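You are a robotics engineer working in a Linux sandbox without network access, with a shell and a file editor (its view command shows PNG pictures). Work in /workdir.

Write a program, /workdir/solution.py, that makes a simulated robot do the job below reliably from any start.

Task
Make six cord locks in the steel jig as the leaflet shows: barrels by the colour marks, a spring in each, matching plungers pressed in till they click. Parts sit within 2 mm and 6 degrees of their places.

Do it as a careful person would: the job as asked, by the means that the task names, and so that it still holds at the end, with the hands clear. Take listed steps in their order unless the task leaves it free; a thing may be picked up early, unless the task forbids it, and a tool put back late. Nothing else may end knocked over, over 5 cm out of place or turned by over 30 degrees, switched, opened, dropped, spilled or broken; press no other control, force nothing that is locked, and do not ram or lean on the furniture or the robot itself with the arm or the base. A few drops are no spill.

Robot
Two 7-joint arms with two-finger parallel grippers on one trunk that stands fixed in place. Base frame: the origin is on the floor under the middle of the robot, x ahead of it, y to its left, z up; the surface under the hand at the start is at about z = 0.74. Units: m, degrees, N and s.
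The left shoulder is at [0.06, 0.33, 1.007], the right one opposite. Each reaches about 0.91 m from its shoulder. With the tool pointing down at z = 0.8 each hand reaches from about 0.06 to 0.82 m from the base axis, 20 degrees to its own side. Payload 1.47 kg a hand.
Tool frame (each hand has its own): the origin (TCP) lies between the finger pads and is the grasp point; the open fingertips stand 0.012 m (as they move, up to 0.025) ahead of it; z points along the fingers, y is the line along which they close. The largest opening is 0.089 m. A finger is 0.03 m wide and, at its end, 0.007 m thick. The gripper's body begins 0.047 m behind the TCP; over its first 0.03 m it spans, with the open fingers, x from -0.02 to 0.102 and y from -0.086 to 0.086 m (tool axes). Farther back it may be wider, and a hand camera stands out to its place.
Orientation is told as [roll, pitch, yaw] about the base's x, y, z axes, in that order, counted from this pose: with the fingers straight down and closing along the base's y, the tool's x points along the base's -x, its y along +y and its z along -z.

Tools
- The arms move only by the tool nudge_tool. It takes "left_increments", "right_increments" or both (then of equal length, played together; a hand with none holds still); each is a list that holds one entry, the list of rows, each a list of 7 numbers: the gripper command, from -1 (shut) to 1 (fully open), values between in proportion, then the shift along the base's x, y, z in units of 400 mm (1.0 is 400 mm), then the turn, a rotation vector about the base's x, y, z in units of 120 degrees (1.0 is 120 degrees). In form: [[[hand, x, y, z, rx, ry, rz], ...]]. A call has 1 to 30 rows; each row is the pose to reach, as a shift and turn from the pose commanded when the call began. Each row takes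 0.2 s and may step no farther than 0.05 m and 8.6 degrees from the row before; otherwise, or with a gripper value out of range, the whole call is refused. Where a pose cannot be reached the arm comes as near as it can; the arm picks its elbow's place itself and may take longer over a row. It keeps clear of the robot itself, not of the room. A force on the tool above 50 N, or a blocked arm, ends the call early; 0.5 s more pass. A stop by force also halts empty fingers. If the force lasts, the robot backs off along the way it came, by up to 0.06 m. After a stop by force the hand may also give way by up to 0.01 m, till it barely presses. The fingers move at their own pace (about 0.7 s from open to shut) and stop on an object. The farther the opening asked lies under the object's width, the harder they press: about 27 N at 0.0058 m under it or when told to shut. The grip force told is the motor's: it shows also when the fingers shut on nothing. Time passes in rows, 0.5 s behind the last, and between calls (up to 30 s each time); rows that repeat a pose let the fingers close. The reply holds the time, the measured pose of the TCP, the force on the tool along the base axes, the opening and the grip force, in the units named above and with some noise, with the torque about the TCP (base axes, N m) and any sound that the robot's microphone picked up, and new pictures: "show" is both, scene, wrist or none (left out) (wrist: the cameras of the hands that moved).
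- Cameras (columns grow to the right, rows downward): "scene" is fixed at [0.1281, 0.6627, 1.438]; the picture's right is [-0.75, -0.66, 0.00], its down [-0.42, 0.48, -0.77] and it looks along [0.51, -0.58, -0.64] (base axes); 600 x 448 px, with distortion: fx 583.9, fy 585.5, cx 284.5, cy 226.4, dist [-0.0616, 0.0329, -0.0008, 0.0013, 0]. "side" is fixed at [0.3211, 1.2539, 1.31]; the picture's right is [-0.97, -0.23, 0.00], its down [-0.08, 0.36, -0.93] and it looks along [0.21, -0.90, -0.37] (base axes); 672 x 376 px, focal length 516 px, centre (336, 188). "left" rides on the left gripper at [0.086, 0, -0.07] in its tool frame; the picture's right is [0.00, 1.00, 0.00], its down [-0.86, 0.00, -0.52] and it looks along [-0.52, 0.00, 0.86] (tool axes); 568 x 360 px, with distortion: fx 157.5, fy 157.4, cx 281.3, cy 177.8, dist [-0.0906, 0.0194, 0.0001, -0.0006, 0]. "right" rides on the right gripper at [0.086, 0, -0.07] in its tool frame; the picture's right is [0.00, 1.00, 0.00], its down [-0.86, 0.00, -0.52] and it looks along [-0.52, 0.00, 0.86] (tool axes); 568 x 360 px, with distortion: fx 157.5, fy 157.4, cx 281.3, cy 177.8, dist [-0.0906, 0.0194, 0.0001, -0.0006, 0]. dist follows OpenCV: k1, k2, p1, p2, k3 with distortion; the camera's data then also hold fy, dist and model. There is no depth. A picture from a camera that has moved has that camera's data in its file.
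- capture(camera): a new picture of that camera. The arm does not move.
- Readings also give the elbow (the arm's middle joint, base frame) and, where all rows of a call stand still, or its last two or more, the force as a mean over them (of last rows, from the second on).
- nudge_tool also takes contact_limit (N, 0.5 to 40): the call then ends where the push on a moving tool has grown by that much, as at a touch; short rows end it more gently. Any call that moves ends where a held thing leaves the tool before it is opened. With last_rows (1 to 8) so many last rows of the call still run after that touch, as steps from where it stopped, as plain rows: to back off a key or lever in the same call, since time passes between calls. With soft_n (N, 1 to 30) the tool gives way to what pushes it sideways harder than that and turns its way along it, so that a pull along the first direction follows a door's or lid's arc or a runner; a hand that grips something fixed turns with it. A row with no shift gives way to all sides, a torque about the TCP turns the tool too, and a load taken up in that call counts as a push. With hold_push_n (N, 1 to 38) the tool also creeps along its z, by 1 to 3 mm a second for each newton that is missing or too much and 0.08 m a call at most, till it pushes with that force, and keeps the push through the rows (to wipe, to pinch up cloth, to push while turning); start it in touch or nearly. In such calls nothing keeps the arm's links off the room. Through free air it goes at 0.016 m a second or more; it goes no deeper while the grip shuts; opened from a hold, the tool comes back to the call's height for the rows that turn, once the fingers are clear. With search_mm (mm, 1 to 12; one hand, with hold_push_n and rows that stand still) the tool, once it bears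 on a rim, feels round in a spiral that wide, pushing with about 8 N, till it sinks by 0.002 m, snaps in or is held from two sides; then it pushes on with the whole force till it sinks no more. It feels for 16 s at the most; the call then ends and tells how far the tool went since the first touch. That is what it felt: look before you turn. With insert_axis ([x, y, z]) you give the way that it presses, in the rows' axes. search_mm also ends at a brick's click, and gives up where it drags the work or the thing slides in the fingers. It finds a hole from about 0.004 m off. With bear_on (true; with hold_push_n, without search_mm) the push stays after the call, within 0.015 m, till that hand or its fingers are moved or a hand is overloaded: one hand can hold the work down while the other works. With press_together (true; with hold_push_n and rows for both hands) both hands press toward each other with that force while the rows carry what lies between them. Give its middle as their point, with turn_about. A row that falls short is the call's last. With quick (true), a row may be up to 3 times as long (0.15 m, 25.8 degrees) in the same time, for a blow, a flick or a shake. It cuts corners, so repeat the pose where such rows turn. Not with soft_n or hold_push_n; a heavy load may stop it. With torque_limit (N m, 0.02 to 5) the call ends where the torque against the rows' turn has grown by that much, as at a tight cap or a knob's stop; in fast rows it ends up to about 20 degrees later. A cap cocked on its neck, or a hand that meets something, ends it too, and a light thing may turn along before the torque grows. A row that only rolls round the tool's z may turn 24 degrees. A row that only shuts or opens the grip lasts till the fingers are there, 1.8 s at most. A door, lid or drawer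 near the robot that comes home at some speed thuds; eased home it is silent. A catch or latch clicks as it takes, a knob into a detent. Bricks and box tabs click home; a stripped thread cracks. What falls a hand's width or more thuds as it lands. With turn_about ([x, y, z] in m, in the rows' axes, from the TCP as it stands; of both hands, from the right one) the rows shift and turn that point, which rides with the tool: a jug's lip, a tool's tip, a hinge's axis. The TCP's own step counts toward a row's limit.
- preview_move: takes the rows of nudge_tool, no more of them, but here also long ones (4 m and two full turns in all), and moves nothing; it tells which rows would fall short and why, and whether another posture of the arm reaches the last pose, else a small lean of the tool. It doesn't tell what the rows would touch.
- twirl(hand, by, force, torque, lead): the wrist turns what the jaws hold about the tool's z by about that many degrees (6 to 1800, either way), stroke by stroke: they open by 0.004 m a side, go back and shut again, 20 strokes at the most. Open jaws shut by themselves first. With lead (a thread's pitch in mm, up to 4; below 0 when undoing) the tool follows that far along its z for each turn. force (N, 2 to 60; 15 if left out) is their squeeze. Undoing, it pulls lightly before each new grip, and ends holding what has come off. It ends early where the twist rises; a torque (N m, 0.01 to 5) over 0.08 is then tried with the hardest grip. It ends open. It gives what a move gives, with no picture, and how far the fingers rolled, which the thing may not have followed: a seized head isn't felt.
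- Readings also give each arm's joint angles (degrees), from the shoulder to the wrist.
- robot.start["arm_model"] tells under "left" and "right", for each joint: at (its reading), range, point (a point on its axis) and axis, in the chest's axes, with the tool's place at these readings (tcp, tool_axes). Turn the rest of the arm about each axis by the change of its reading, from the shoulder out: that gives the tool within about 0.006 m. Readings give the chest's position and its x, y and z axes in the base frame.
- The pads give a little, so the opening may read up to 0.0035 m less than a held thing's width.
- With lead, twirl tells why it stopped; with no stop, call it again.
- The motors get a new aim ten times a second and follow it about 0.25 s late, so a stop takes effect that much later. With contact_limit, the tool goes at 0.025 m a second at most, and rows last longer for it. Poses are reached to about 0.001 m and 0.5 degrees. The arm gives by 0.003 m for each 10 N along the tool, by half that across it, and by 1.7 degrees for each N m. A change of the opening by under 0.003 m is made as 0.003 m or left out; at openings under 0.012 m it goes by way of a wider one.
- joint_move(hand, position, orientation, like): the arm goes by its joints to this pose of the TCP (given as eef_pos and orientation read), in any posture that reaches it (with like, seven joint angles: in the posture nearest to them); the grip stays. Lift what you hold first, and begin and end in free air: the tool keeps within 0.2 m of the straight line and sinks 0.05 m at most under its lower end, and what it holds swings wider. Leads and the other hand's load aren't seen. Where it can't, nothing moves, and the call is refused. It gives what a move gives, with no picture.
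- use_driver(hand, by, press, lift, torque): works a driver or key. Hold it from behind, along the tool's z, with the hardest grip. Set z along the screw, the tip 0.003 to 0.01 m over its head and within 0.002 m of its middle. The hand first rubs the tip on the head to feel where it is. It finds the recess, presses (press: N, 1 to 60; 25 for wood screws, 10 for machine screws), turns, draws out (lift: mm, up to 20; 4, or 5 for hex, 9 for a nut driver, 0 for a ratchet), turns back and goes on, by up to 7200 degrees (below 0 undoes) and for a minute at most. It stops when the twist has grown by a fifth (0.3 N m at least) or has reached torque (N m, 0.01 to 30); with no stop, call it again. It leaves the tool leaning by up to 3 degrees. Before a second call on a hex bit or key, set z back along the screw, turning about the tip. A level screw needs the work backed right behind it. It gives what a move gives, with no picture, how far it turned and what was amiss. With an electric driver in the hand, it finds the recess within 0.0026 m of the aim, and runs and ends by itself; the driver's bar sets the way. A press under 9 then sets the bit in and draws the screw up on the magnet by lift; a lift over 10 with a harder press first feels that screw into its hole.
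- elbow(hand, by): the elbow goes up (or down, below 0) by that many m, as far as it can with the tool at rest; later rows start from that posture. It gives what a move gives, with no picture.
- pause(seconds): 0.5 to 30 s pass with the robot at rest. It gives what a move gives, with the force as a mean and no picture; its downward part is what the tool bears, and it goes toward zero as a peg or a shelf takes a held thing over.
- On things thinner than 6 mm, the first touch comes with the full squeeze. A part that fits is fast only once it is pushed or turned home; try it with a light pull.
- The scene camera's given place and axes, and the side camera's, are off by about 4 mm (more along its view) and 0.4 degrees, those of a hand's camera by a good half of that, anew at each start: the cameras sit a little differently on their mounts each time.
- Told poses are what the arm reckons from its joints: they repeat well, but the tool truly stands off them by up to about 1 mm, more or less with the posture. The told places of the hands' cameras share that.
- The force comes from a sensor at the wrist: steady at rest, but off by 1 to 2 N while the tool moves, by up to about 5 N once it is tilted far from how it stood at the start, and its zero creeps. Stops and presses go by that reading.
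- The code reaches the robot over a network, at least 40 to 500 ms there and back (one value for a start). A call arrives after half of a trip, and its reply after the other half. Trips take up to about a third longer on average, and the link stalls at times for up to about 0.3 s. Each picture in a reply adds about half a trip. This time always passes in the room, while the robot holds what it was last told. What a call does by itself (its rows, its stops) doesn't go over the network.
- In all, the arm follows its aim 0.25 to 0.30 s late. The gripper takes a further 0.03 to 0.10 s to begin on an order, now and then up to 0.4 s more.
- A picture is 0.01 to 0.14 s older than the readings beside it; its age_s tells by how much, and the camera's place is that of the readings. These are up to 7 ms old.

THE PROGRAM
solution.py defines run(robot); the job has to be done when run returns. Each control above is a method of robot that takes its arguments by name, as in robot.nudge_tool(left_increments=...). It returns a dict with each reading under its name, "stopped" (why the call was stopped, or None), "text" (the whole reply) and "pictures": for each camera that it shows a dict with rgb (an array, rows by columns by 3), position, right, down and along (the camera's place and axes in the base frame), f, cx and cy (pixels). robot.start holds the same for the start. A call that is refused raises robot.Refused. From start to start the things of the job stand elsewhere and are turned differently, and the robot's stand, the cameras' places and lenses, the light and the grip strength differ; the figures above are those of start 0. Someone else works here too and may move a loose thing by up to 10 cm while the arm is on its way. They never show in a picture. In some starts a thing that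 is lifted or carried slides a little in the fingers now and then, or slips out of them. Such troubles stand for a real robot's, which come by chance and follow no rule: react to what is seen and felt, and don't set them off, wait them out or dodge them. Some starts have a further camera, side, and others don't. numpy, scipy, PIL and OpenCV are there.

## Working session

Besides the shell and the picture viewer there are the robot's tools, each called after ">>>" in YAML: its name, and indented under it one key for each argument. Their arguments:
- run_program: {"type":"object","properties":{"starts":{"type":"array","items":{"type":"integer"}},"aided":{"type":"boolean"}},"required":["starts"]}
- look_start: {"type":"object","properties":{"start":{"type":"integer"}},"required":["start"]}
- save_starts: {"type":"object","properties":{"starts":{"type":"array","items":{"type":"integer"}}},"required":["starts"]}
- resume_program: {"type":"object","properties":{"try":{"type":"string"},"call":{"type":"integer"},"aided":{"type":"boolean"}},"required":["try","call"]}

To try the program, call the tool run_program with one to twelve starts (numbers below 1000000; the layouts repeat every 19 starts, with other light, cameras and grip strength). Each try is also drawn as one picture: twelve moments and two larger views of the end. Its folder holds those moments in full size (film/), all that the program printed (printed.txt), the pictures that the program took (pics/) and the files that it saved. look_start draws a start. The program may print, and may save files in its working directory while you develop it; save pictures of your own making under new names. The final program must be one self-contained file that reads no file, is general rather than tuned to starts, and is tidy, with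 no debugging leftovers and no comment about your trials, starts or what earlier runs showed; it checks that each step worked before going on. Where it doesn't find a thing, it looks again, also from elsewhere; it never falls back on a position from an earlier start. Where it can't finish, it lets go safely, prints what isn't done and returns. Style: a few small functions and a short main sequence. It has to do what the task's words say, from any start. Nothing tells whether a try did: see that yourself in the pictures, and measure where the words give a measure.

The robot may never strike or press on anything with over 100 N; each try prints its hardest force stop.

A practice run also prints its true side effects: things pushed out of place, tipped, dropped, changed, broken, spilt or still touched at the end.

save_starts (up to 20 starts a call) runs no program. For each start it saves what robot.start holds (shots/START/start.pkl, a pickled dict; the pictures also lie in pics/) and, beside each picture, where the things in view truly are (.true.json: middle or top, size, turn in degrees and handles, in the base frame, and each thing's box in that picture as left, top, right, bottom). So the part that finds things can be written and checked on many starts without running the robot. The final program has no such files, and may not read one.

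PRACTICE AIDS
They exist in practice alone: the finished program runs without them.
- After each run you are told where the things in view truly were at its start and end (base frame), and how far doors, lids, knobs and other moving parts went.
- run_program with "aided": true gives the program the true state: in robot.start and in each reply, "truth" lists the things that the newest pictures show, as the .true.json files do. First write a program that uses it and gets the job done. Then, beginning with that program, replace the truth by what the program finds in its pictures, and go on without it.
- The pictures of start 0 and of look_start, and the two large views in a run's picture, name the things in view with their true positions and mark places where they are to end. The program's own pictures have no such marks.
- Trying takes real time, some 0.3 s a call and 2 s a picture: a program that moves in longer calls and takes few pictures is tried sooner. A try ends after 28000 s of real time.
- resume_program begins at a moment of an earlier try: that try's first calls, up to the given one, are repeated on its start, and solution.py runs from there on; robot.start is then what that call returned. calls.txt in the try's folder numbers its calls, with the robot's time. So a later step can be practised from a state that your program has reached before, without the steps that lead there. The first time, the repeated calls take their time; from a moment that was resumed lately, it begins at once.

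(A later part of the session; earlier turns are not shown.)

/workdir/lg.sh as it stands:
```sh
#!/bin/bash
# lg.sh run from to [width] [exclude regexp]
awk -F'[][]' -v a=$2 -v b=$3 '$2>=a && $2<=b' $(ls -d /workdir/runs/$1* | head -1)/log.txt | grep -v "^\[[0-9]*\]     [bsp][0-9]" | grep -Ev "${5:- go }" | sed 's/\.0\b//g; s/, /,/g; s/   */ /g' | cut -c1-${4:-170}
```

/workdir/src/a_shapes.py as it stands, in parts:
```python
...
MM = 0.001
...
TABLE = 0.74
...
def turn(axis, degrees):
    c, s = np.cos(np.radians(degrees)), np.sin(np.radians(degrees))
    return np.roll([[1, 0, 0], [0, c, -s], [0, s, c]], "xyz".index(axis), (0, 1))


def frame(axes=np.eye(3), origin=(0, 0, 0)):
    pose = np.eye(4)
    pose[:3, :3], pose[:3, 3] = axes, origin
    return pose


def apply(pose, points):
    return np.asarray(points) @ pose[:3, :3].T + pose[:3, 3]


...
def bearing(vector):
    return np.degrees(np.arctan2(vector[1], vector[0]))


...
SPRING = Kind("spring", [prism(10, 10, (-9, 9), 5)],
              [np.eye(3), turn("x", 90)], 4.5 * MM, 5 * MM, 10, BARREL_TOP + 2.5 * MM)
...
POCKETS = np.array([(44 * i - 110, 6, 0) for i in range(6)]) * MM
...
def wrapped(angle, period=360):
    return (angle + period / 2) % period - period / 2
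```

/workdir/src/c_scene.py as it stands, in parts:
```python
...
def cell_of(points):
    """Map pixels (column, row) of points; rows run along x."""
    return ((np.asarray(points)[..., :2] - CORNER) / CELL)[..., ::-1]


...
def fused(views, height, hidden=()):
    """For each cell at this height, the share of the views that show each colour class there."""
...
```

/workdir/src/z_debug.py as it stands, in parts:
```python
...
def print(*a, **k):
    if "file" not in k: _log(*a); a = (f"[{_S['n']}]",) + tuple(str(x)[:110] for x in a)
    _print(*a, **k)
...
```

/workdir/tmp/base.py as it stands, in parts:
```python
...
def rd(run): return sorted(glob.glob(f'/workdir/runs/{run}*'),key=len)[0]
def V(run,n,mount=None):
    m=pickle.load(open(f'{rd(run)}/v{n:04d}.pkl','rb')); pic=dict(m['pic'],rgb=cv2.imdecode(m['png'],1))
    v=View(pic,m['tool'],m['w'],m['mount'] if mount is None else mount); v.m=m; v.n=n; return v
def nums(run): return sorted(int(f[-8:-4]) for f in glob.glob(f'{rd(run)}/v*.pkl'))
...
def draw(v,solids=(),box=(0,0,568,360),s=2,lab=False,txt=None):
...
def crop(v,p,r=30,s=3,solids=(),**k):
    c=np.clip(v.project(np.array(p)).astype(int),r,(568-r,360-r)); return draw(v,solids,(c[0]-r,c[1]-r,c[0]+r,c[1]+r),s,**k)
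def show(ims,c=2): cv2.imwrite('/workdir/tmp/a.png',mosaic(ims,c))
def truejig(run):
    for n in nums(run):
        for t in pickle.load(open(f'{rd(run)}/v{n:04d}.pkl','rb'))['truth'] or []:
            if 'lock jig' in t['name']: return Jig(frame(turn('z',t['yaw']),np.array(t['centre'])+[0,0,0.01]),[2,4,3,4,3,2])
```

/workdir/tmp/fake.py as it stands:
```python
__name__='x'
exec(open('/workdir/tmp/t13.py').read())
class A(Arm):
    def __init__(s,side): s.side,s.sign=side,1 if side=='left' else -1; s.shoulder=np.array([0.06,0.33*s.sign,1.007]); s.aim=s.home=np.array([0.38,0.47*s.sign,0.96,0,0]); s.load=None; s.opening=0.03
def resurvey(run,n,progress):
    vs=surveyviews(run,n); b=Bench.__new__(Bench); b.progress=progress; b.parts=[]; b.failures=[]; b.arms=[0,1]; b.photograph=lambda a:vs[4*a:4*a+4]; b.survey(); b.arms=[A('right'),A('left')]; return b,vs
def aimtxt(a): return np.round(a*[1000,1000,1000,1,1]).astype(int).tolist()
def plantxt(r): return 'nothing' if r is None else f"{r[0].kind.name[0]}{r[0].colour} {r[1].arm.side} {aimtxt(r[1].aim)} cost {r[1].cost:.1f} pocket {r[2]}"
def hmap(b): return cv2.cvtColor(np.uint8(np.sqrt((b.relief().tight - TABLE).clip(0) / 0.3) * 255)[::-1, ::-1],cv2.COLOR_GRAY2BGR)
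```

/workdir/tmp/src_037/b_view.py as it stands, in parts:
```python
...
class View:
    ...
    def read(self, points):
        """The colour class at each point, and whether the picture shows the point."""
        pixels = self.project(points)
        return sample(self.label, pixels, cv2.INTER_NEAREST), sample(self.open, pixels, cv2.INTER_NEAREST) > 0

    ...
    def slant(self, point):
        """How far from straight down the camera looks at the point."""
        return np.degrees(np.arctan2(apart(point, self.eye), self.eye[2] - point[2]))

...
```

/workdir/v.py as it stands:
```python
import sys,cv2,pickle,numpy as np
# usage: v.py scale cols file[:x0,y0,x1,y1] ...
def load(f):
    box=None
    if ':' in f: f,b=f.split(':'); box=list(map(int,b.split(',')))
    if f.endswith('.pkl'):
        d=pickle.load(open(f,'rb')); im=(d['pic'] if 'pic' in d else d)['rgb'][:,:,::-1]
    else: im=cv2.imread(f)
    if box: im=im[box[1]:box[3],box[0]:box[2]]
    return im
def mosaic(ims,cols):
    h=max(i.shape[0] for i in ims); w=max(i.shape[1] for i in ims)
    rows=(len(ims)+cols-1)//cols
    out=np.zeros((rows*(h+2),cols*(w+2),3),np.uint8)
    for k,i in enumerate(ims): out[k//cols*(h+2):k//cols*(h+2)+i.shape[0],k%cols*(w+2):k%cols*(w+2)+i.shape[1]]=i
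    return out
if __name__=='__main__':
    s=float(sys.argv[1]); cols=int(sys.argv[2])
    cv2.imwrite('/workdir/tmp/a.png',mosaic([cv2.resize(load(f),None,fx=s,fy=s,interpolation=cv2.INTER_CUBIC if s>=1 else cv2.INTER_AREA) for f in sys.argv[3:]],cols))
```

```bash
cd /workdir; grep -n -E "Trouble|MISSED|PHANTOM|GO FAILED" runs/038_start43/log.txt | sed 's/\.0\b//g; s/, /,/g' | cut -c1-220 | head -60; cat tmp/t61.py; cat tmp/t13.py
```

```text
15:[22]     PHANTOM plunger4[464.4,-237.7]q0.91 PHANTOM plunger2[693.5,1.8]q0.82 PHANTOM plunger3[571.6,-105.8]q0.76
74:[96]    GO FAILED left ([616.8,388.3,807.4,-42,-0],[14.6,30.5,-22.9,105.9,15.5,46.8,-58.7]) -> [[616.8,388.3,856,-42,-0],[460.5,149.1,856,-6,0],[460.5,149.1,856,-6,0]] at [460.1,148.8,856.8,-6,0] [0.2,0.2,174.4] [42.4
75:[96] Trouble: DROP barrel4 near [460.1,148.8,856.8,-6,0]
90:[118]     MISSED larg spring[324,-119,749]t0 PHANTOM plunger4[464.8,-237.8]q0.91 PHANTOM plunger3[571.3,-105.2]q0.84 PHANTOM plunger2[693.4,2.1]q0.83 PHANTOM spring7[766.8,-430.8]q0.63 PHANTOM spring7[542.4,-306.3]q0.
125:[163]    GO FAILED left ([391.1,50.5,802.9,-45,1],[8.4,10.6,31.2,136.5,-9.1,34.4,1.7]) -> [[391.1,50.5,856,-45,1],[685.8,212.7,856,-96,0],[685.8,212.7,856,-96,0]] at [620,177,855.8,-84,-0] [-0.1,0,95.5] [-7.8,30.4,27
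126:[163] Trouble: DROP spring7 near [620,177,855.8,-84,-0]
141:[185]     MISSED larg spring[526,122,769]t0 PHANTOM plunger4[464.8,-237.9]q0.91 PHANTOM plunger3[572.3,-107]q0.85 PHANTOM plunger2[693.6,1.8]q0.81 PHANTOM spring7[551.6,-355.1]q0.65 PHANTOM spring7[189,-179.9]q0.52
198:[252]    GO FAILED right ([324,-120.9,802.9,45,0],[8.2,-7.6,31.4,155.7,7.7,30.8,-12.4]) -> [[324,-120.9,856,45,0],[538.1,55,856,84,0],[538.1,55,856,84,0]] at [385.7,-70.4,856.1,56,-0] [0.3,0,-123.9] [7.9,-0.6,30.7,13
199:[252] Trouble: DROP spring7 near [385.7,-70.4,856.1,56,-0]
212:[272]     MISSED larg spring[526,122,769]t0 MISSED larg spring[310,-109,745]t90 PHANTOM plunger4[465,-238]q0.90 PHANTOM plunger2[693.3,1.7]q0.82 PHANTOM plunger3[571.5,-111.3]q0.80
220:[282]    GO FAILED left ([378.9,-201.5,802.9,-60,0],[69.9,40.2,-13.7,88.6,10.7,52.6,-7.2]) -> [[378.9,-201.5,856,-60,0],[553.2,224.7,856,-96,0],[553.2,224.7,856,-96,0]] at [506.2,110.6,856.5,-86,-0] [0,-0.1,94.2] [44
221:[282] Trouble: DROP spring7 near [506.2,110.6,856.5,-86,-0]
236:[304]     MISSED larg spring[526,122,769]t0 PHANTOM plunger4[464.7,-237.8]q0.90 PHANTOM plunger3[572.2,-106.7]q0.85 PHANTOM plunger2[693.4,1.2]q0.79 PHANTOM spring7[187.5,-292.5]q0.58 PHANTOM spring7[768.4,-464]q0.54
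267:[345]    GO FAILED left ([403.3,16.9,802.9,-45,0],[60.9,14.7,-18.4,129.5,7.6,36.5,-8.4]) -> [[403.3,16.9,856,-45,0],[510.7,230.2,856,-95,0],[510.7,230.2,856,-95,0]] at [510.9,230.3,855.7,-95,0] [0,0.1,84.9] [38.4,8.2
268:[345] Trouble: DROP spring7 near [510.9,230.3,855.7,-95,0]
283:[367]     MISSED larg spring[526,122,769]t0 PHANTOM plunger4[464.6,-237.8]q0.91 PHANTOM plunger3[571.3,-112.3]q0.82 PHANTOM plunger2[693.5,2]q0.81 PHANTOM spring7[601.5,-548.1]q0.61 PHANTOM spring7[767.2,-432]q0.58 P
306:[391] Trouble: the spring isn't where it seemed to be
319:[411]     MISSED larg spring[526,122,769]t0 PHANTOM plunger4[465.3,-238.3]q0.89 PHANTOM plunger3[571.7,-104.9]q0.88 PHANTOM plunger2[693.8,1.2]q0.81 PHANTOM spring7[190.5,48.3]q0.59 PHANTOM spring7[770,-604.5]q0.56 P
324:[416] Trouble: the spring isn't where it seemed to be
339:[439]     MISSED larg spring[526,122,769]t0 PHANTOM plunger4[464.9,-237.7]q0.90 PHANTOM plunger3[570.9,-106.3]q0.81 PHANTOM plunger2[693.6,2]q0.79 PHANTOM spring7[186.4,-341.4]q0.62 PHANTOM spring7[505.4,175.4]q0.55 
344:[444] Trouble: the spring isn't where it seemed to be
359:[467]     MISSED larg spring[526,122,769]t0 PHANTOM plunger4[464.9,-238.4]q0.90 PHANTOM plunger2[693.4,1.2]q0.80 PHANTOM plunger3[571.7,-106.5]q0.71 PHANTOM spring7[767.5,-431.8]q0.59 PHANTOM spring7[188.4,-207.8]q0.
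366:[471] Trouble: the spring isn't where it seemed to be
381:[494]     MISSED larg spring[526,122,769]t0 PHANTOM plunger4[465.1,-238]q0.91 PHANTOM plunger2[693.4,2.1]q0.79 PHANTOM plunger3[572.5,-104.8]q0.75 PHANTOM spring7[768.9,-437.4]q0.55 PHANTOM spring7[506.2,176.5]q0.55 
383:[494] Trouble: no spring is in sight that a hand can take
398:[516]     MISSED larg spring[526,122,769]t0 PHANTOM plunger4[465,-238.2]q0.89 PHANTOM plunger3[572.5,-107.7]q0.85 PHANTOM plunger2[693.3,1.4]q0.79 PHANTOM spring7[185.6,-39.2]q0.63 PHANTOM spring7[770.3,-503.5]q0.57 
404:[521]    GO FAILED right ([622.1,-470.7,842,-105,-0],[-15,28.6,1,99.5,-0.4,52,90.8]) -> [[622.1,-470.7,856,-105,-0],[599.8,-553.8,856,-105,0],[599.8,-553.8,796,-105,0]] at [599.8,-553.8,815,-105,-0] [-0.2,-0.1,75] [-
405:[521] Trouble: the move was stopped: stopped in row 7 (right hand): the force on the tool passed its limit at 50 N (the readings are from after the stop); the commanded pose is now the measured one
430:[541]     MISSED larg spring[526,122,769]t0 PHANTOM plunger4[464.8,-237.9]q0.90 PHANTOM plunger3[570.1,-104.1]q0.89 PHANTOM plunger2[693.4,1.2]q0.81 PHANTOM spring7[586,107.8]q0.51
432:[541] Trouble: no spring is in sight that a hand can take
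461:[563]     MISSED larg spring[526,122,769]t0 PHANTOM plunger4[464.6,-238]q0.90 PHANTOM plunger3[570.6,-104.8]q0.88 PHANTOM plunger2[693.1,0.8]q0.80 PHANTOM spring7[505.9,177.2]q0.57 PHANTOM spring7[635,160.3]q0.53 PHA
470:[569] Trouble: row 1 steps farther than a row can; nothing moved
499:[591]     MISSED larg spring[526,122,769]t0 PHANTOM plunger4[464.7,-238]q0.90 PHANTOM plunger3[571.6,-110.8]q0.87 PHANTOM plunger2[693.6,1.4]q0.80 PHANTOM spring7[186.7,-242.8]q0.57 PHANTOM spring7[766.3,-506.2]q0.53
507:[596] Trouble: the spring isn't where it seemed to be
537:[619]     MISSED larg spring[526,122,769]t0 PHANTOM plunger4[464.8,-238.1]q0.91 PHANTOM plunger2[693.3,1.5]q0.79 PHANTOM spring7[770.1,-511.6]q0.68 PHANTOM spring7[188.1,-239.7]q0.61 PHANTOM spring7[793.8,-427.3]q0.6
550:[625] Trouble: the spring isn't where it seemed to be
575:[645]     MISSED larg spring[526,122,769]t0 PHANTOM plunger4[464.8,-237.8]q0.90 PHANTOM plunger3[571.1,-105.3]q0.85 PHANTOM plunger2[693.9,1.3]q0.78 PHANTOM spring7[184.4,-140.7]q0.61 PHANTOM spring7[507,176.3]q0.56 
585:[650] Trouble: the spring isn't where it seemed to be
exec(open('/workdir/tmp/fake.py').read())
ims=[]
for run,n,prog in (('037_start42',356,[2,2,2,2,2,1]),('037_start45',376,[3,3,1,2,2,2])):
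    b,vs=resurvey(run,n,prog)
    sh=fused(vs,TABLE+6*MM)
    im=np.uint8((sh@PAL)[...,::-1]); 
    for p in b.parts:
        if p.kind is SPRING: cv2.circle(im,tuple(int(x) for x in cell_of(p.place)),9,(0,0,255),1)
    ims.append(im[::-1,::-1].copy()); ims.append(hmap(b))
    print([(np.round(p.place*1000).tolist(),round(p.quality,2)) for p in b.parts if p.kind is SPRING])
show(ims,2)
exec(open('/workdir/tmp/base.py').read())
def surveyviews(run,n):
    ns=[k for k in nums(run) if k<=n][-8:]; vs=[V(run,k) for k in ns]
    out=[]
    for g in (vs[:4],vs[4:]):
        e=mount_error(g); out+=[V(run,v.n,v.m['mount']@e) for v in g]
    return out
def resurvey(run,n,progress):
    vs=surveyviews(run,n); b=Bench.__new__(Bench); b.progress=progress; b.arms=[0,1]; b.photograph=lambda a:vs[4*a:4*a+4]; b.survey(); return b,vs
def short(b): return "; ".join(f"{p.kind.name[0]}{p.colour}{'' if p.upright else 'L'}({p.place[0]*1000:.0f},{p.place[1]*1000:.0f})" for p in b.parts)
if __name__=='__main__':
    b,vs=resurvey('008_start17',177,[1,1,1,0,1,1]); print(short(b))
    p=np.array([0.77,0.196,0.749]); r=identify(vs,BLUE,p,(TABLE,)); print(r[0].kind.name,r[0].pose,r[1])
    vv=sorted(vs,key=lambda v:v.slant(p))[:2]
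    ims=[crop(v,p,50,3,r[0].solids,lab=l) for v in vv for l in (False,True)]
    H=np.uint8(np.sqrt((b.relief().tight - TABLE).clip(0) / 0.3) * 255)[::-1, ::-1]
    ims.append(cv2.cvtColor(H[20:320,200:500],cv2.COLOR_GRAY2BGR))
    top=cv2.imread('tmp/b.png')[:906]
    im=mosaic(ims,5); top=cv2.resize(top,None,fx=.75,fy=.75,interpolation=cv2.INTER_AREA)
    out=np.zeros((top.shape[0]+im.shape[0],im.shape[1],3),np.uint8); out[:top.shape[0],:top.shape[1]]=top; out[top.shape[0]:]=im; cv2.imwrite('tmp/a.png',out)
```

```bash
cd /workdir; python3 -c "
import json,glob
f=sorted(glob.glob('shots/0/**/*scene*.true.json',recursive=True))[0]
for t in json.load(open(f)) if isinstance(json.load(open(f)),list) else json.load(open(f)).get('things',[]):
    if not any(k in t['name'] for k in ('barrel','spring','plunger')): print({k:v for k,v in t.items() if k!='box'})
"; ls shots
```

```text
{'name': 'steel lock jig', 'centre': [0.699, 0.16, 0.75], 'size': [0.276, 0.062, 0.02], 'yaw': 102.0, 'tilt': 0, 'foot_top_z': [0.74, 0.76]}
0
1
10
11
12
13
14
15
16
17
18
2
3
4
5
6
7
8
9
```

```bash
cd /workdir; ./lg.sh 038_start43 563 570 330 xxx; cat > tmp/t70.py <<'E'
exec(open('/workdir/tmp/fake.py').read())
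ims=[]
for run,n,prog in (('038_start43',516,[2,2,2,2,2,1]),):
    b,vs=resurvey(run,n,prog)
    sh=fused(vs,TABLE+6*MM)
    im=np.uint8((sh@PAL)[...,::-1]); 
    for p in b.parts:
        if p.kind is SPRING: cv2.circle(im,tuple(int(x) for x in cell_of(p.place)),9,(0,0,255),1)
    ims.append(im[::-1,::-1].copy()); ims.append(hmap(b))
    print([(np.round(p.place*1000).tolist(),round(p.quality,2)) for p in b.parts if p.kind is SPRING])
    ims+= [cv2.resize(draw(vs[i],s=2),(740,469)) for i in (1,6)]
show(ims,2)
E
python3 tmp/t70.py
```

```text
[563] survey jig [568.2,141.9,760] 175 [2,4,3,4,3,2] board 1 progress [2,2,2,2,2,1] {'barrel': 0,'spring': 3,'plunger': 6} mounts [[-1.9,1.5,1.9],[-2,2,3.3]]
[563] MISSED larg spring[526,122,769]t0 PHANTOM plunger4[464.6,-238]q0.90 PHANTOM plunger3[570.6,-104.8]q0.88 PHANTOM plunger2[693.1,0.8]q0.80 PHANTOM spring7[505.9,177.2]q0.57 PHANTOM spring7[635,160.3]q0.53 PHANTOM spring7[188.6,-391.7]q0.51
[563] CHOOSE spring7@[188.6,-391.7,745] up=[0.87,0.5,0] yaw=120 q=0.51 right [200.1,-385.1,768.6,-150,50] cost 8 pocket None
[564] reply: ['stops so far: 1,the hardest at 50 N']
[564] go l [380,470,960,0,0] J [31,-35,-47,139,-27,69,0]
[565] reply: ['stops so far: 1,the hardest at 50 N']
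[565] straighten l J [-23,-23,0,141,0,62,-24]
[566] reply: ['stops so far: 1,the hardest at 50 N']
[566] go r [188.6,-431.2,842,90,30] J [-11,-45,-53,166,-15,70,-129]
[568] reply: ['right hand out of reach,approached as far as the arm can: row 12 (row 12: joint 2,4 at its end (1 is at the shoulder); short by 0.004 m and 9 degr','stops so far: 1,the hardest at 50 N']
[569] Trouble: row 1 steps farther than a row can; nothing moved
[570] reply: ['stops so far: 1,the hardest at 50 N']
[([186.0, -39.0, 745.0], 0.63), ([770.0, -504.0, 745.0], 0.57), ([587.0, 107.0, 745.0], 0.53), ([600.0, -554.0, 745.0], 0.52), ([506.0, 179.0, 749.0], 0.51), ([791.0, -427.0, 745.0], 0.51)]
```

View /workdir/tmp/a.png

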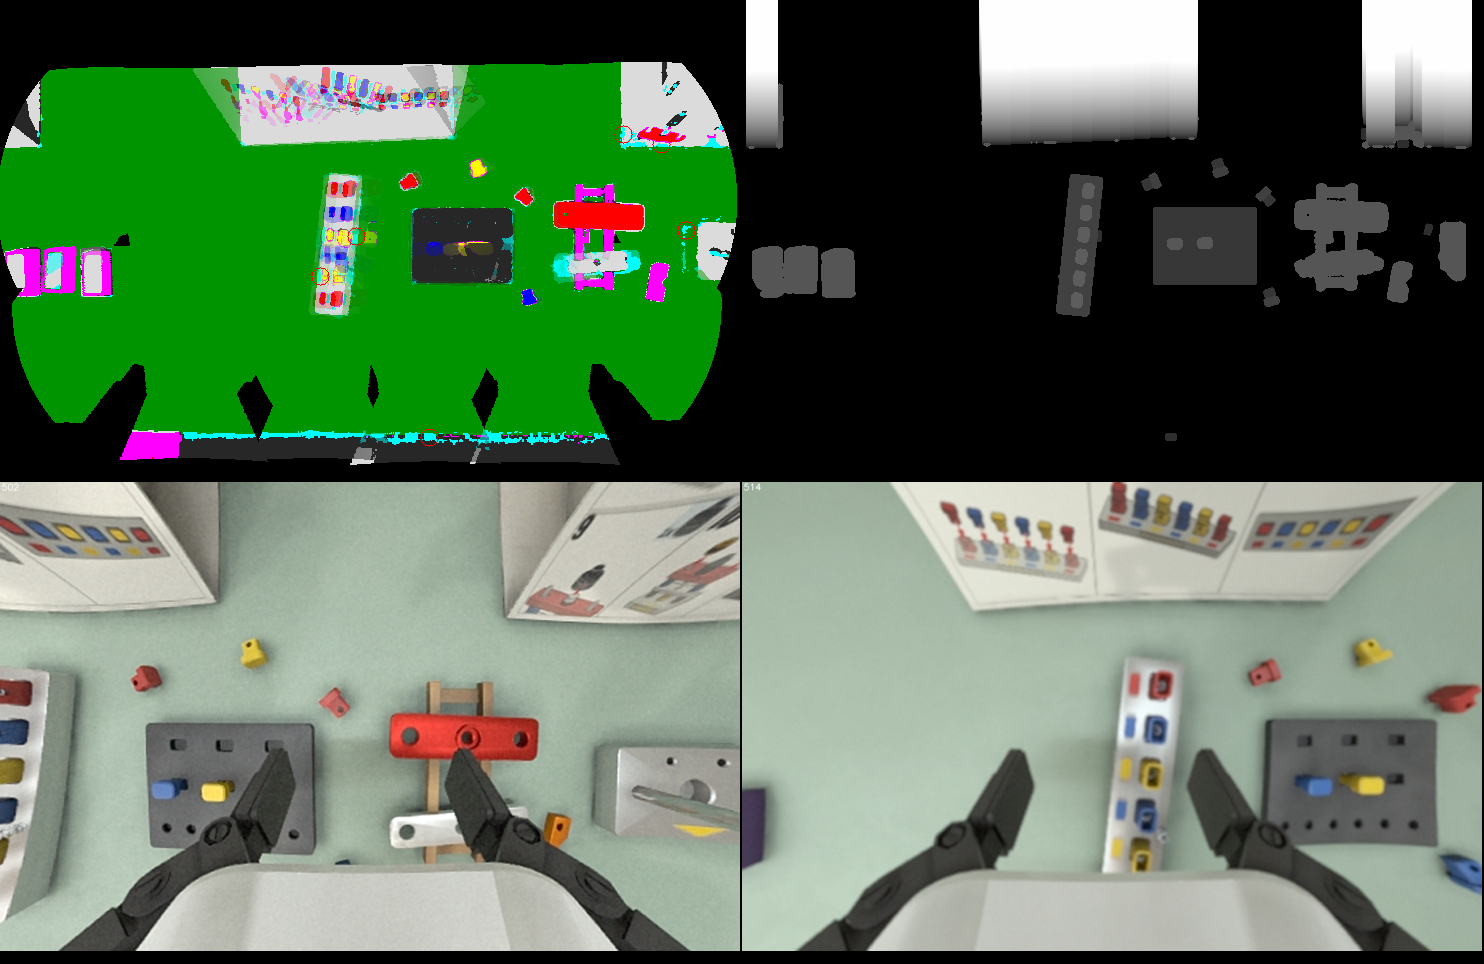

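```bash
cd /workdir; cat > tmp/t71.py <<'E'
exec(open('/workdir/tmp/base.py').read())
import os
out=[]
for d in sorted(glob.glob('/workdir/runs/0[23]*')):
    run=os.path.basename(d)
    if not os.path.exists(d+'/log.txt') or run<'024': continue
    ns=nums(run)
    if not ns: continue
    jig=None; seen={}
    for n in ns:
        m=pickle.load(open(f'{d}/v{n:04d}.pkl','rb'))
        for t in m['truth'] or []:
            if 'lock jig' in t['name']: jig=frame(turn('z',t['yaw']),np.array(t['centre'])+[0,0,0.01])
        if jig is None: continue
        for t in m['truth'] or []:
            if 'spring' in t['name'] and t['centre'][2]<0.795:
                p=apply(np.linalg.inv(jig),t['centre'])*1000
                inpocket=min(np.hypot(*(p[:2]-q[:2]*1000*s)) for q in POCKETS for s in (1,-1))<7 and p[2]<12
                if abs(p[0])<155 and abs(p[1])<48 and not inpocket and not (m['load'] and m['load'][0]=='spring' and p[2]>12):
                    seen.setdefault((tuple(np.round(p/4)),),[np.round(p).tolist(),t['tilt'],t['yaw'],t['centre'],[]])[-1].append(n)
    for k,v in seen.items():
        if len(v[-1])>1: print(run,v[:3],v[-1][0],v[-1][-1],len(v[-1])); out.append((run,v))
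pickle.dump(out,open('/workdir/tmp/onjig.pkl','wb'))
E
python3 tmp/t71.py; grep -h "slipped\|left the" runs/0[23]*/log.txt | sed 's/^\[[0-9]*\]//' | cut -c1-60 | sort | uniq -c | sort -rn | head
```

```text
037_start48 [[-106.0, 6.0, 12.0], 23, 126.0] 566 648 18
037_start48 [[-110.0, 7.0, 12.0], 11, 128.0] 688 708 9
038_start42 [[-1.0, 5.0, 5.0], 90, -146.0] 380 761 126
038_start42 [[83.0, -37.0, -15.0], 90, 75.0] 476 761 103
038_start43 [[40.0, 25.0, 9.0], 0, 81.0] 169 650 161
038_start51 [[24.0, 9.0, 23.0], 53, -166.0] 566 592 11
038_start51 [[-55.0, -39.0, -11.0], 0, -98.0] 648 668 10
      3  Trouble: the move was stopped: stopped in row 8 (left hand)
      2  Trouble: the move was stopped: stopped in row 7 (left hand)
      2  Trouble: the move was stopped: stopped in row 5 (left hand)
      2  Trouble: the move was stopped: stopped in row 12 (left hand
      2     reply: ['stopped in row 8 (left hand): the held thing le
      2     reply: ['stopped in row 5 (left hand): the held thing le
      2     reply: ['stopped in row 12 (left hand): the held thing l
      2     reply: ['stopped in row 11 (left hand): the held thing l
      1  Trouble: the move was stopped: stopped in row 6 (right hand
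      1  Trouble: the move was stopped: stopped in row 6 (left hand)
```

```bash
cd /workdir; for f in runs/0[12]*/log.txt runs/03[0-7]*/log.txt; do r=$(basename $(dirname $f)); grep -H -A0 "GO FAILED.*held thing\|GO FAILED.*left the\|has slipped" $f | sed "s#^.*log.txt:#$r #; s/\.0\b//g; s/, /,/g; s/   */ /g" | cut -c1-30 ; done | wc -l;  for f in runs/0[12]*/log.txt runs/03[0-7]*/log.txt; do r=$(basename $(dirname $f)); grep -B1 "Trouble: the move was stopped.*held\|has slipped" $f | grep -v "^--" | sed "s/\.0\b//g; s/, /,/g; s/   */ /g; s/,\[-\?[0-9.]*,-\?[0-9.]*,-\?[0-9.]*,-\?[0-9.]*,-\?[0-9.]*,-\?[0-9.]*,-\?[0-9.]*\]//; s/^/$r /" | cut -c1-190 | grep -v "Trouble: the move"; done
```

```text
18
010_start12 [1564] reply: ['stopped in row 4 (left hand): the held thing left the tool; the commanded pose is now the measured one']
010_start17 [193] reply: ['stopped in row 4 (right hand): the held thing left the tool; the commanded pose is now the measured one']
010_start17 [260] reply: ['stopped in row 10 (right hand): the held thing left the tool; the commanded pose is now the measured one']
016_start2 [1565] reply: ['stopped in row 5 (left hand): the held thing left the tool; the commanded pose is now the measured one']
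021_start17 [202] GO FAILED left ([569.1,-251.1,821.1,-45,30]) -> [[569.1,-251.1,856,-45,30],[635,147.7,856,-56,10],[635,147.7,856,-56,10]] at [598.2,-69.9,856,-50,21] [-0.1,21.1,129.6] [5.1
021_start17 [250] GO FAILED left ([401.7,-18.6,802.9,-45,0]) -> [[401.7,-18.6,856,-45,0],[628.3,161.8,856,-56,0],[628.3,161.8,856,-56,0]] at [516.6,73.4,856,-51,0] [0,0.3,129.4] [-0.2,20.4,3
021_start18 [162] GO FAILED left ([552.7,89,809.9,-15,0]) -> [[552.7,89,856,-15,0],[597.1,217,856,73,0],[597.1,217,856,73,0]] at [560.6,109.5,856,-1,0] [0,0.3,178.9] [58,26.6,-38.3,107.4,20.
021_start4 [327] GO FAILED right ([462,-19.3,798.6,-0,50]) -> [[462,-19.3,856,-0,50],[497.3,-20,856,-0,-29],[497.3,-20,806,-0,-29]] at [497.3,-20,806,-0,-29] [-0.2,-29,179.9] [0.5,52.5,42.4,
021_start4 [444] GO FAILED right ([858.2,-263.3,796.4,-39,60]) -> [[858.2,-263.3,856,-39,60],[390.3,-29.7,856,45,-19],[390.3,-29.7,808.1,45,-19]] at [817.5,-242.7,856,-32,53] [0,53.4,147.8] 
026_start2 [31] GO FAILED left ([473.2,7.9,802.9,-45,0]) -> [[473.2,7.9,856,-45,0],[658.1,32.3,856,62,0],[658.1,32.3,856,62,0]] at [569,21.5,856,10,-0] [-0.1,0,-169.7] [58.7,35.2,-34.1,93.4,
026_start2 [141] GO FAILED left ([462.5,-126.6,802.9,-45,0]) -> [[462.5,-126.6,856,-45,0],[581.5,73.7,856,61,0],[581.5,73.7,856,61,0]] at [501.7,-60,855.8,-10,0] [0.2,0,169.9] [74.3,36.1,-40
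036_start2 [162] GO FAILED left ([686.4,-33.5,806.5,-90,20]) -> [[686.4,-33.5,856,-90,20],[664.4,44,856,61,10],[664.4,44,856,61,10]] at [670.5,22.7,856,19,13] [0.3,12.6,-160.9] [39.4,43,-14.
036_start2 [300] GO FAILED left ([371.9,8.2,803,-45,-30]) -> [[371.9,8.2,856,-45,-30],[452.8,92.8,856,-135,60],[452.8,92.8,799.7,-135,60]] at [380.1,16.5,856,-54,-21] [-0.1,-21.3,126.2] [-10
037_start42 [239] GO FAILED right ([660.8,-286.5,806.5,-0,20]) -> [[660.8,-286.5,856,-0,20],[682.2,-24.4,856,71,10],[682.2,-24.4,856,71,10]] at [675,-127.9,856,43,14] [0,14,-136.8] [-8,35.8,
037_start42 [274] GO FAILED right ([612.9,-170,813.8,15,40]) -> [[612.9,-170,856,15,40],[682.6,-23.8,856,71,10],[682.6,-23.8,856,71,10]] at [621.6,-151.1,856,22,36] [0.5,36.5,-158.2] [5.9,19
037_start49 [395] GO FAILED right ([632.5,1.4,796.6,24,60]) -> [[632.5,1.4,856,24,60],[390.4,-109.6,856,45,-19],[390.4,-109.6,808.4,45,-19]] at [390.4,-109.6,808.4,45,-19] [0.2,-19.1,-134.8]
037_start56 [358] GO FAILED left ([408.6,-44.5,802.9,-45,0]) -> [[408.6,-44.5,856,-45,0],[512.7,241.8,856,73,0],[512.7,241.8,856,73,0]] at [466.8,113,856,20,0] [0,0,-160.5] [26.6,7.1,1.6,128
```

```bash
cd /workdir; cat > tmp/t72.py <<'E'
exec(open('/workdir/tmp/base.py').read())
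out=pickle.load(open('/workdir/tmp/onjig.pkl','rb'))
ims=[]
for run,v in out:
    p=np.array(v[3]); vs=[V(run,n) for n in v[-1][:40]]
    vs=[x for x in vs if x.read(p[None])[1][0]]
    vs.sort(key=lambda x:np.linalg.norm(x.eye-p))
    vs=(vs[:2]+vs[2:8:3]+vs*3)[:4]
    for x in vs:
        ims.append(crop(x,p,24,4,txt=f'{run[-9:]} {x.n} {x.slant(p):.0f}'))
show(ims,8)
E
python3 tmp/t72.py
```

```text
(no output)
```

View /workdir/tmp/a.png

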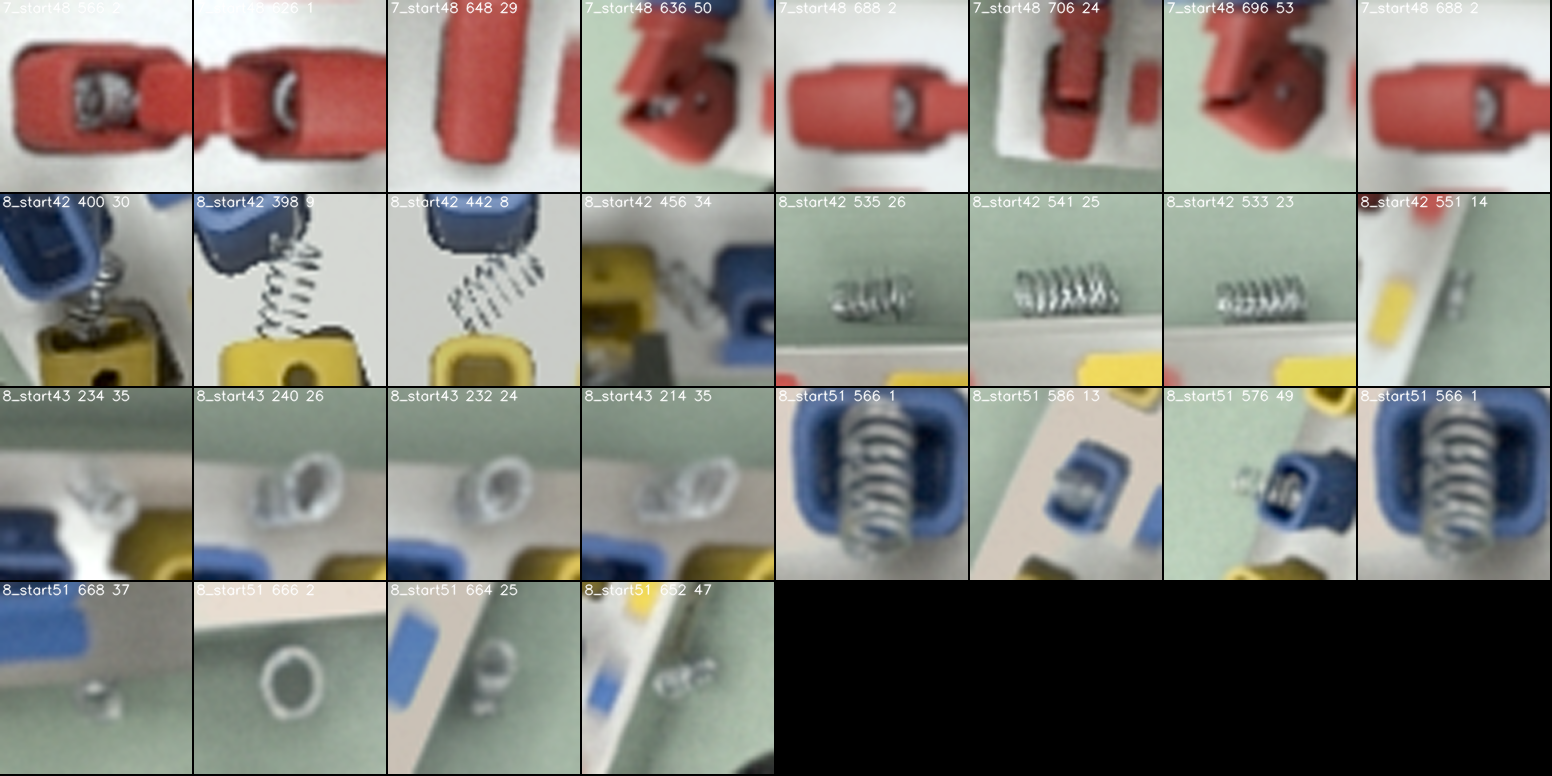

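```bash
cd /workdir; ./lg.sh 038_start48 290 304 200 xxx; ./lg.sh 038_start47 160 176 200 xxx
```

```text
[290] go l [638.1,-11.6,814.1,-30,30] J [52,39,-21,104,43,12,-31]
[291] lower f=4 short=0 [638.1,-11.6,784.1,-30,30] F [1.2,-1.9,-0.2] w 18.9
[294] go l [745.2,257.3,856,-66,10] J [17,49,-22,68,28,63,-75]
[295] in hand TRUE larg spring d=[2.4,-3.9,6.2] yaw=19 tilt=20 w 10
[295] inspect 5 -> 1 
[296] go l [774.8,191.6,832.5,-66,30] J [10,52,-10,69,44,53,-86]
[297] in hand TRUE larg spring d=[1,-2.1,7.2] yaw=18 tilt=0 w 10
[298] go l [774.8,191.6,830.6,-66,30] J [10,52,-9,69,44,52,-86]
[298] line_up [0,0,0]
[299] lower f=4 short=0 [774.8,191.6,809.6,-66,30] F [1.3,-1.4,-1] w 10
[302] go l [745.6,257.2,842,-66,10] J [16,50,-21,68,28,62,-76]
[303] Trouble: the spring has jammed in pocket 6
[160] go l [543.8,-70.2,802.9,-45,-0] J [18,45,29,85,-25,56,8]
[161] seen spring7@[543.8,-69.2,749] up=[0,0,1] yaw=0 q=0.78 TRUE larg spring d=[-0.8,-0.8,0] yaw=10 tilt=0
[162] go l [543.8,-69.2,802.9,-45,-0] J [18,45,29,85,-24,56,9]
[163] lower f=4 short=0 [543.8,-69.2,772.9,-45,-0] F [0.2,-0.2,0.2] w 18.9
[166] go l [626.1,201.4,856,-20,0] J [-8,30,24,99,-14,55,2]
[167] in hand TRUE larg spring d=[0.4,-0.4,0.1] yaw=34 tilt=0 w 10.1
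[167] inspect 2 -> 1 
[168] go l [706.9,172.2,828.4,-20,-0] J [1,49,20,70,-17,64,3]
[169] in hand TRUE larg spring d=[0.1,-0.6,-0.1] yaw=35 tilt=1 w 10.1
[170] go l [707,172.5,826.4,-20,-0] J [1,49,20,70,-17,64,3]
[170] line_up [0.1,0.2,0]
[171] lower f=4 short=0 [707,172.5,805.4,-20,-0] F [0,-0.3,0.1] w 10.1
[174] go l [626.1,201.4,842,-20,-0] J [-7,31,24,99,-15,54,3]
[175] Trouble: the spring has jammed in pocket 3
```

```bash
cd /workdir; cat > tmp/t73.py <<'E'
exec(open('/workdir/tmp/base.py').read())
import os
rows=[]
for d in sorted(glob.glob('/workdir/runs/03[78]*'))+sorted(glob.glob('/workdir/runs/0'+(sys.argv[1] if len(sys.argv)>1 else 'xx')+'*')):
    run=os.path.basename(d); L=open(d+'/log.txt').read().split('\n')
    jig=truejig(run)
    for i,l in enumerate(L):
        if 'line_up' not in l: continue
        n=int(l[1:l.index(']')])
        k=max(x for x in nums(run) if x<=n); m=pickle.load(open(f'{d}/v{k:04d}.pkl','rb'))
        if not m['load'] or m['load'][0]!='spring': continue
        lo=[x for x in L[i:i+8] if 'lower f' in x or 'feel' in x]
        res=[x for x in L[i:i+14] if 'inspect' in x or 'Trouble' in x][:1]
        if not lo or not res: continue
        aim=np.array(eval(re.search(r'\] *(?:lower|feel).*?(\[.*?\])',lo[-1]).group(1)))
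        tool=m['tool']; held=apply(tool,m['load'][2][:3,3])
        T=[t for t in m['truth'] if 'spring' in t['name']]
        if not T: continue
        t=min(T,key=lambda t:np.linalg.norm(t['centre']-held))
        end=np.array(t['centre'])+aim[:3]/1000-tool[:3,3]
        p=apply(np.linalg.inv(jig.pose),end)*1000
        q=min(((p[:2]-s*c[:2]*1000)*s for c in POCKETS for s in (1,)),key=lambda e:np.hypot(*e))
        if np.hypot(*q)>8: q=min(((p[:2]+c[:2]*1000) for c in POCKETS),key=lambda e:np.hypot(*e))
        rel=wrapped(aim[3]-bearing(jig.pose[:,0]),180)
        jam='jam' in res[0]
        rows.append((run,n,*q,end[2]*1000,t['tilt'],rel,aim[4],len(lo),jam))
        if jam or 'Trouble' in res[0]: print(run,n,q.round(1),round(end[2]*1000,1),'tilt',t['tilt'],'rel',round(rel),'htilt',aim[4],len(lo),res[0][:60])
A=np.array([r[2:] for r in rows],float); pickle.dump(rows,open('/workdir/tmp/ins.pkl','wb'))
print(len(A),A[:,-1].sum())
for name,col,bins in (('long',abs(A[:,0]),[0,.5,1,1.5,2,3,9]),('short',abs(A[:,1]),[0,.5,1,1.5,2,9]),('z',A[:,2],[770,780,781,782,783,785,799]),('tilt',np.minimum(A[:,3],180-A[:,3]),[0,1,2,4,8,90]),('rel',abs(A[:,4]),[0,15,45,75,91]),('htilt',A[:,5],[-11,-5,5,15,25,61])):
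    print(name,[f"{a}-{b}: {int(A[(col>=a)&(col<b),-1].sum())}/{((col>=a)&(col<b)).sum()}" for a,b in zip(bins,bins[1:])])
E
python3 tmp/t73.py
```

```text
037_start48 137 [-0.3  1.5] 781.3 tilt 1 rel -90 htilt -10.0 1 [142] Trouble: the spring has jammed in pocket 1
037_start56 194 [-0.6 -0.7] 781.9 tilt 1 rel -90 htilt -0.0 1 [199] Trouble: the spring has jammed in pocket 3
038_start42 339 [ 1.1 -0.1] 781.3 tilt 0 rel -90 htilt 0.0 1 [344] Trouble: the spring has jammed in pocket 3
038_start47 170 [-0.4 -0.1] 781.4 tilt 1 rel -90 htilt -0.0 1 [175] Trouble: the spring has jammed in pocket 3
038_start48 298 [ 1.1 -1.6] 788.7 tilt 0 rel -60 htilt 30.0 1 [303] Trouble: the spring has jammed in pocket 6
038_start51 602 [0.2 2.6] 787.4 tilt 0 rel -90 htilt 20.0 4 [606] Trouble: the spring stops 4.9 mm short of its seat
038_start53 249 [ 0.7 -0.7] 781.5 tilt 1 rel -90 htilt 0.0 1 [254] Trouble: the spring has jammed in pocket 3
038_start53 629 [ 1.  -0.9] 781.5 tilt 1 rel -90 htilt 0.0 1 [634] Trouble: the spring has jammed in pocket 6
129 7.0
long ['0-0.5: 2/67', '0.5-1: 2/40', '1-1.5: 3/20', '1.5-2: 0/2', '2-3: 0/0', '3-9: 0/0']
short ['0-0.5: 2/51', '0.5-1: 3/42', '1-1.5: 0/21', '1.5-2: 2/13', '2-9: 0/2']
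z ['770-780: 0/1', '780-781: 0/4', '781-782: 6/91', '782-783: 0/30', '783-785: 0/0', '785-799: 1/3']
tilt ['0-1: 2/74', '1-2: 5/55', '2-4: 0/0', '4-8: 0/0', '8-90: 0/0']
rel ['0-15: 0/0', '15-45: 0/1', '45-75: 1/3', '75-91: 6/125']
htilt ['-11--5: 1/3', '-5-5: 5/106', '5-15: 0/9', '15-25: 0/7', '25-61: 1/4']
```

```bash
cd /workdir; cat > tmp/t74.py <<'E'
exec(open('/workdir/tmp/base.py').read())
rows=pickle.load(open('/workdir/tmp/ins.pkl','rb'))
ims=[];R=[]
for r in rows:
    run,n=r[:2]; v=V(run,n-1); L=open(rd(run)+'/log.txt').read().split('\n')
    l=[x for x in L if x.startswith(f'[{n-2}]') and ' go ' in x]
    lu=[x for x in L if x.startswith(f'[{n}]') and 'line_up' in x][0]
    aim=np.array(eval(re.search(r'go . (\[.*?\])',l[0]).group(1)))
    tool=v.m['tool']; res=(tool[:3,3]*1000-aim[:3])@tool[:3,:3]
    lu=np.array(eval(re.search(r'line_up (\[.*?\])',lu).group(1)))@tool[:3,1]
    R.append([*res,lu,np.degrees(tool[2,1]),r[-1]])
    if r[-1]: print(run,n,res.round(2),round(lu,2),np.degrees(tool[2,1]).round(2),v.m['side'],(v.m['mount'][:3,3]*1000).round(1))
    if r[-1] or len(R)%14==0: ims.append((r[-1],crop(v,apply(tool,v.m['load'][2][:3,3])-[0,0,0.01],32,3,txt=f"{run[-2:]} {n} {'JAM' if r[-1] else ''}")))
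R=np.array(R); print(R.std(0),R.mean(0))
show([i[1] for i in sorted(ims,key=lambda x:-x[0])],7)
E
python3 tmp/t74.py
```

```text
037_start48 137 [-0.14 -0.3  -0.59] -0.4 0.2 left [0.4 1.1 1. ]
037_start56 194 [-0.35  0.21 -0.1 ] 0.32 0.1 left [ 2.2 -1.  -3. ]
038_start42 339 [-0.48 -0.15  0.3 ] -0.09 -0.1 right [ 0.4  0.3 -1.8]
038_start47 170 [-0.19 -0.25  0.4 ] -0.22 -0.2 left [-0.3  1.   3.6]
038_start48 298 [-0.46 -0.08  0.43] 0.0 0.26 left [-0.4  1.3  1.1]
038_start53 249 [ 0.31 -0.04  0.5 ] -0.13 0.0 right [ 0.   1.8 -0.6]
038_start53 629 [-0.09  0.04 -0.5 ] 0.0 -0.2 right [-0.3  1.  -0.7]
[0.32 0.32 0.31 0.28 0.15 0.23] [ 0.02  0.01  0.09 -0.04  0.03  0.05]
```

View /workdir/tmp/a.png

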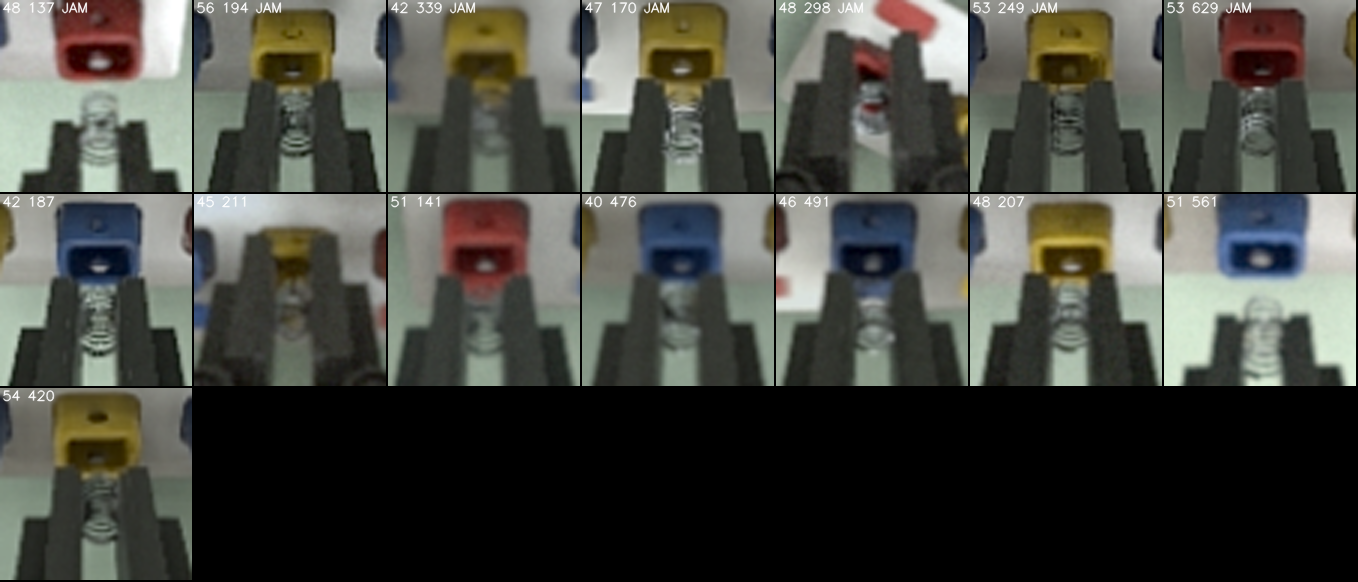

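```bash
cd /workdir; ls runs/038_start47 | grep -v "^v0\|^h0"; sed -n 168,176p runs/038_start47/calls.txt | cut -c1-400; ls tmp/exp*.py; head -c 1500 tmp/exp3.py
```

```text
calls.txt
film
film.png
log.txt
pics
printed.txt
solution.py
168 281.0 s nudge_tool
169 281.1 s capture
170 282.3 s nudge_tool
171 285.1 s nudge_tool
172 286.6 s nudge_tool
173 287.7 s nudge_tool
174 289.6 s nudge_tool
175 289.7 s capture
176 290.6 s nudge_tool
tmp/exp1.py
tmp/exp10.py
tmp/exp2.py
tmp/exp3.py
tmp/exp4.py
tmp/exp5.py
tmp/exp6.py
tmp/exp7.py
tmp/exp8.py
tmp/exp9.py

_init = Bench.__init__
def _i(self, robot): _init(self, robot); self.progress = [1] * 6
Bench.__init__ = _i
def state(bench, arm, pocket):
    T = [t for t in _S["truth"] if "spring" in t["name"] and apart(t["centre"], bench.jig.pocket(pocket)) < 0.008]
    return (T[0]["centre"][2], T[0]["tilt"]) if T else (0, 0)
_insert = insert
def insert(bench, arm, pocket):
    kind, tilt, yaw = arm.load.kind, arm.aim[4], bearing(bench.jig.pose[:, 0])
    if kind is PLUNGER:
        way = bench.planner().into(bench.jig, pocket, arm, arm.load, arm.width, tilt)
        inspect(bench, arm, way.aim, pocket); out = [pocket, state(bench, arm, pocket)]
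        for force in (6, 12, 17):
            if out[-1][1] < 5: break
            aim = aim_for(arm.load.place, np.append(bench.jig.pocket(pocket)[:2], kind.seat), way.aim[3], tilt)
            bench.travel(arm, raised(aim, 0.02))
            short = arm.lower(aim[2] - 0.003, force, 0.002) - 0.003
            arm.rise(0.04); inspect(bench, arm, way.aim, pocket); out += [f"{force}N short {short / MM:.1f}", state(bench, arm, pocket)]
        print(str(out).replace("'", "").replace("0.7", ""))
        if out[-1][1] < 5: return _insert(bench, arm, pocket)
        set_down(bench, arm); bench.parts.pop(); bench.progress[pocket] = 3; bench.locked[pocket] = True; bench.detours = 0
        return
    heading = yaw + 180 * (abs(wrapped(yaw)) > 90)
    lean = _LEAN[pocket]
    aim = arm.unwound(aim_for(arm.load.place, np.append(bench.jig.pocket(pocket)[:2
```

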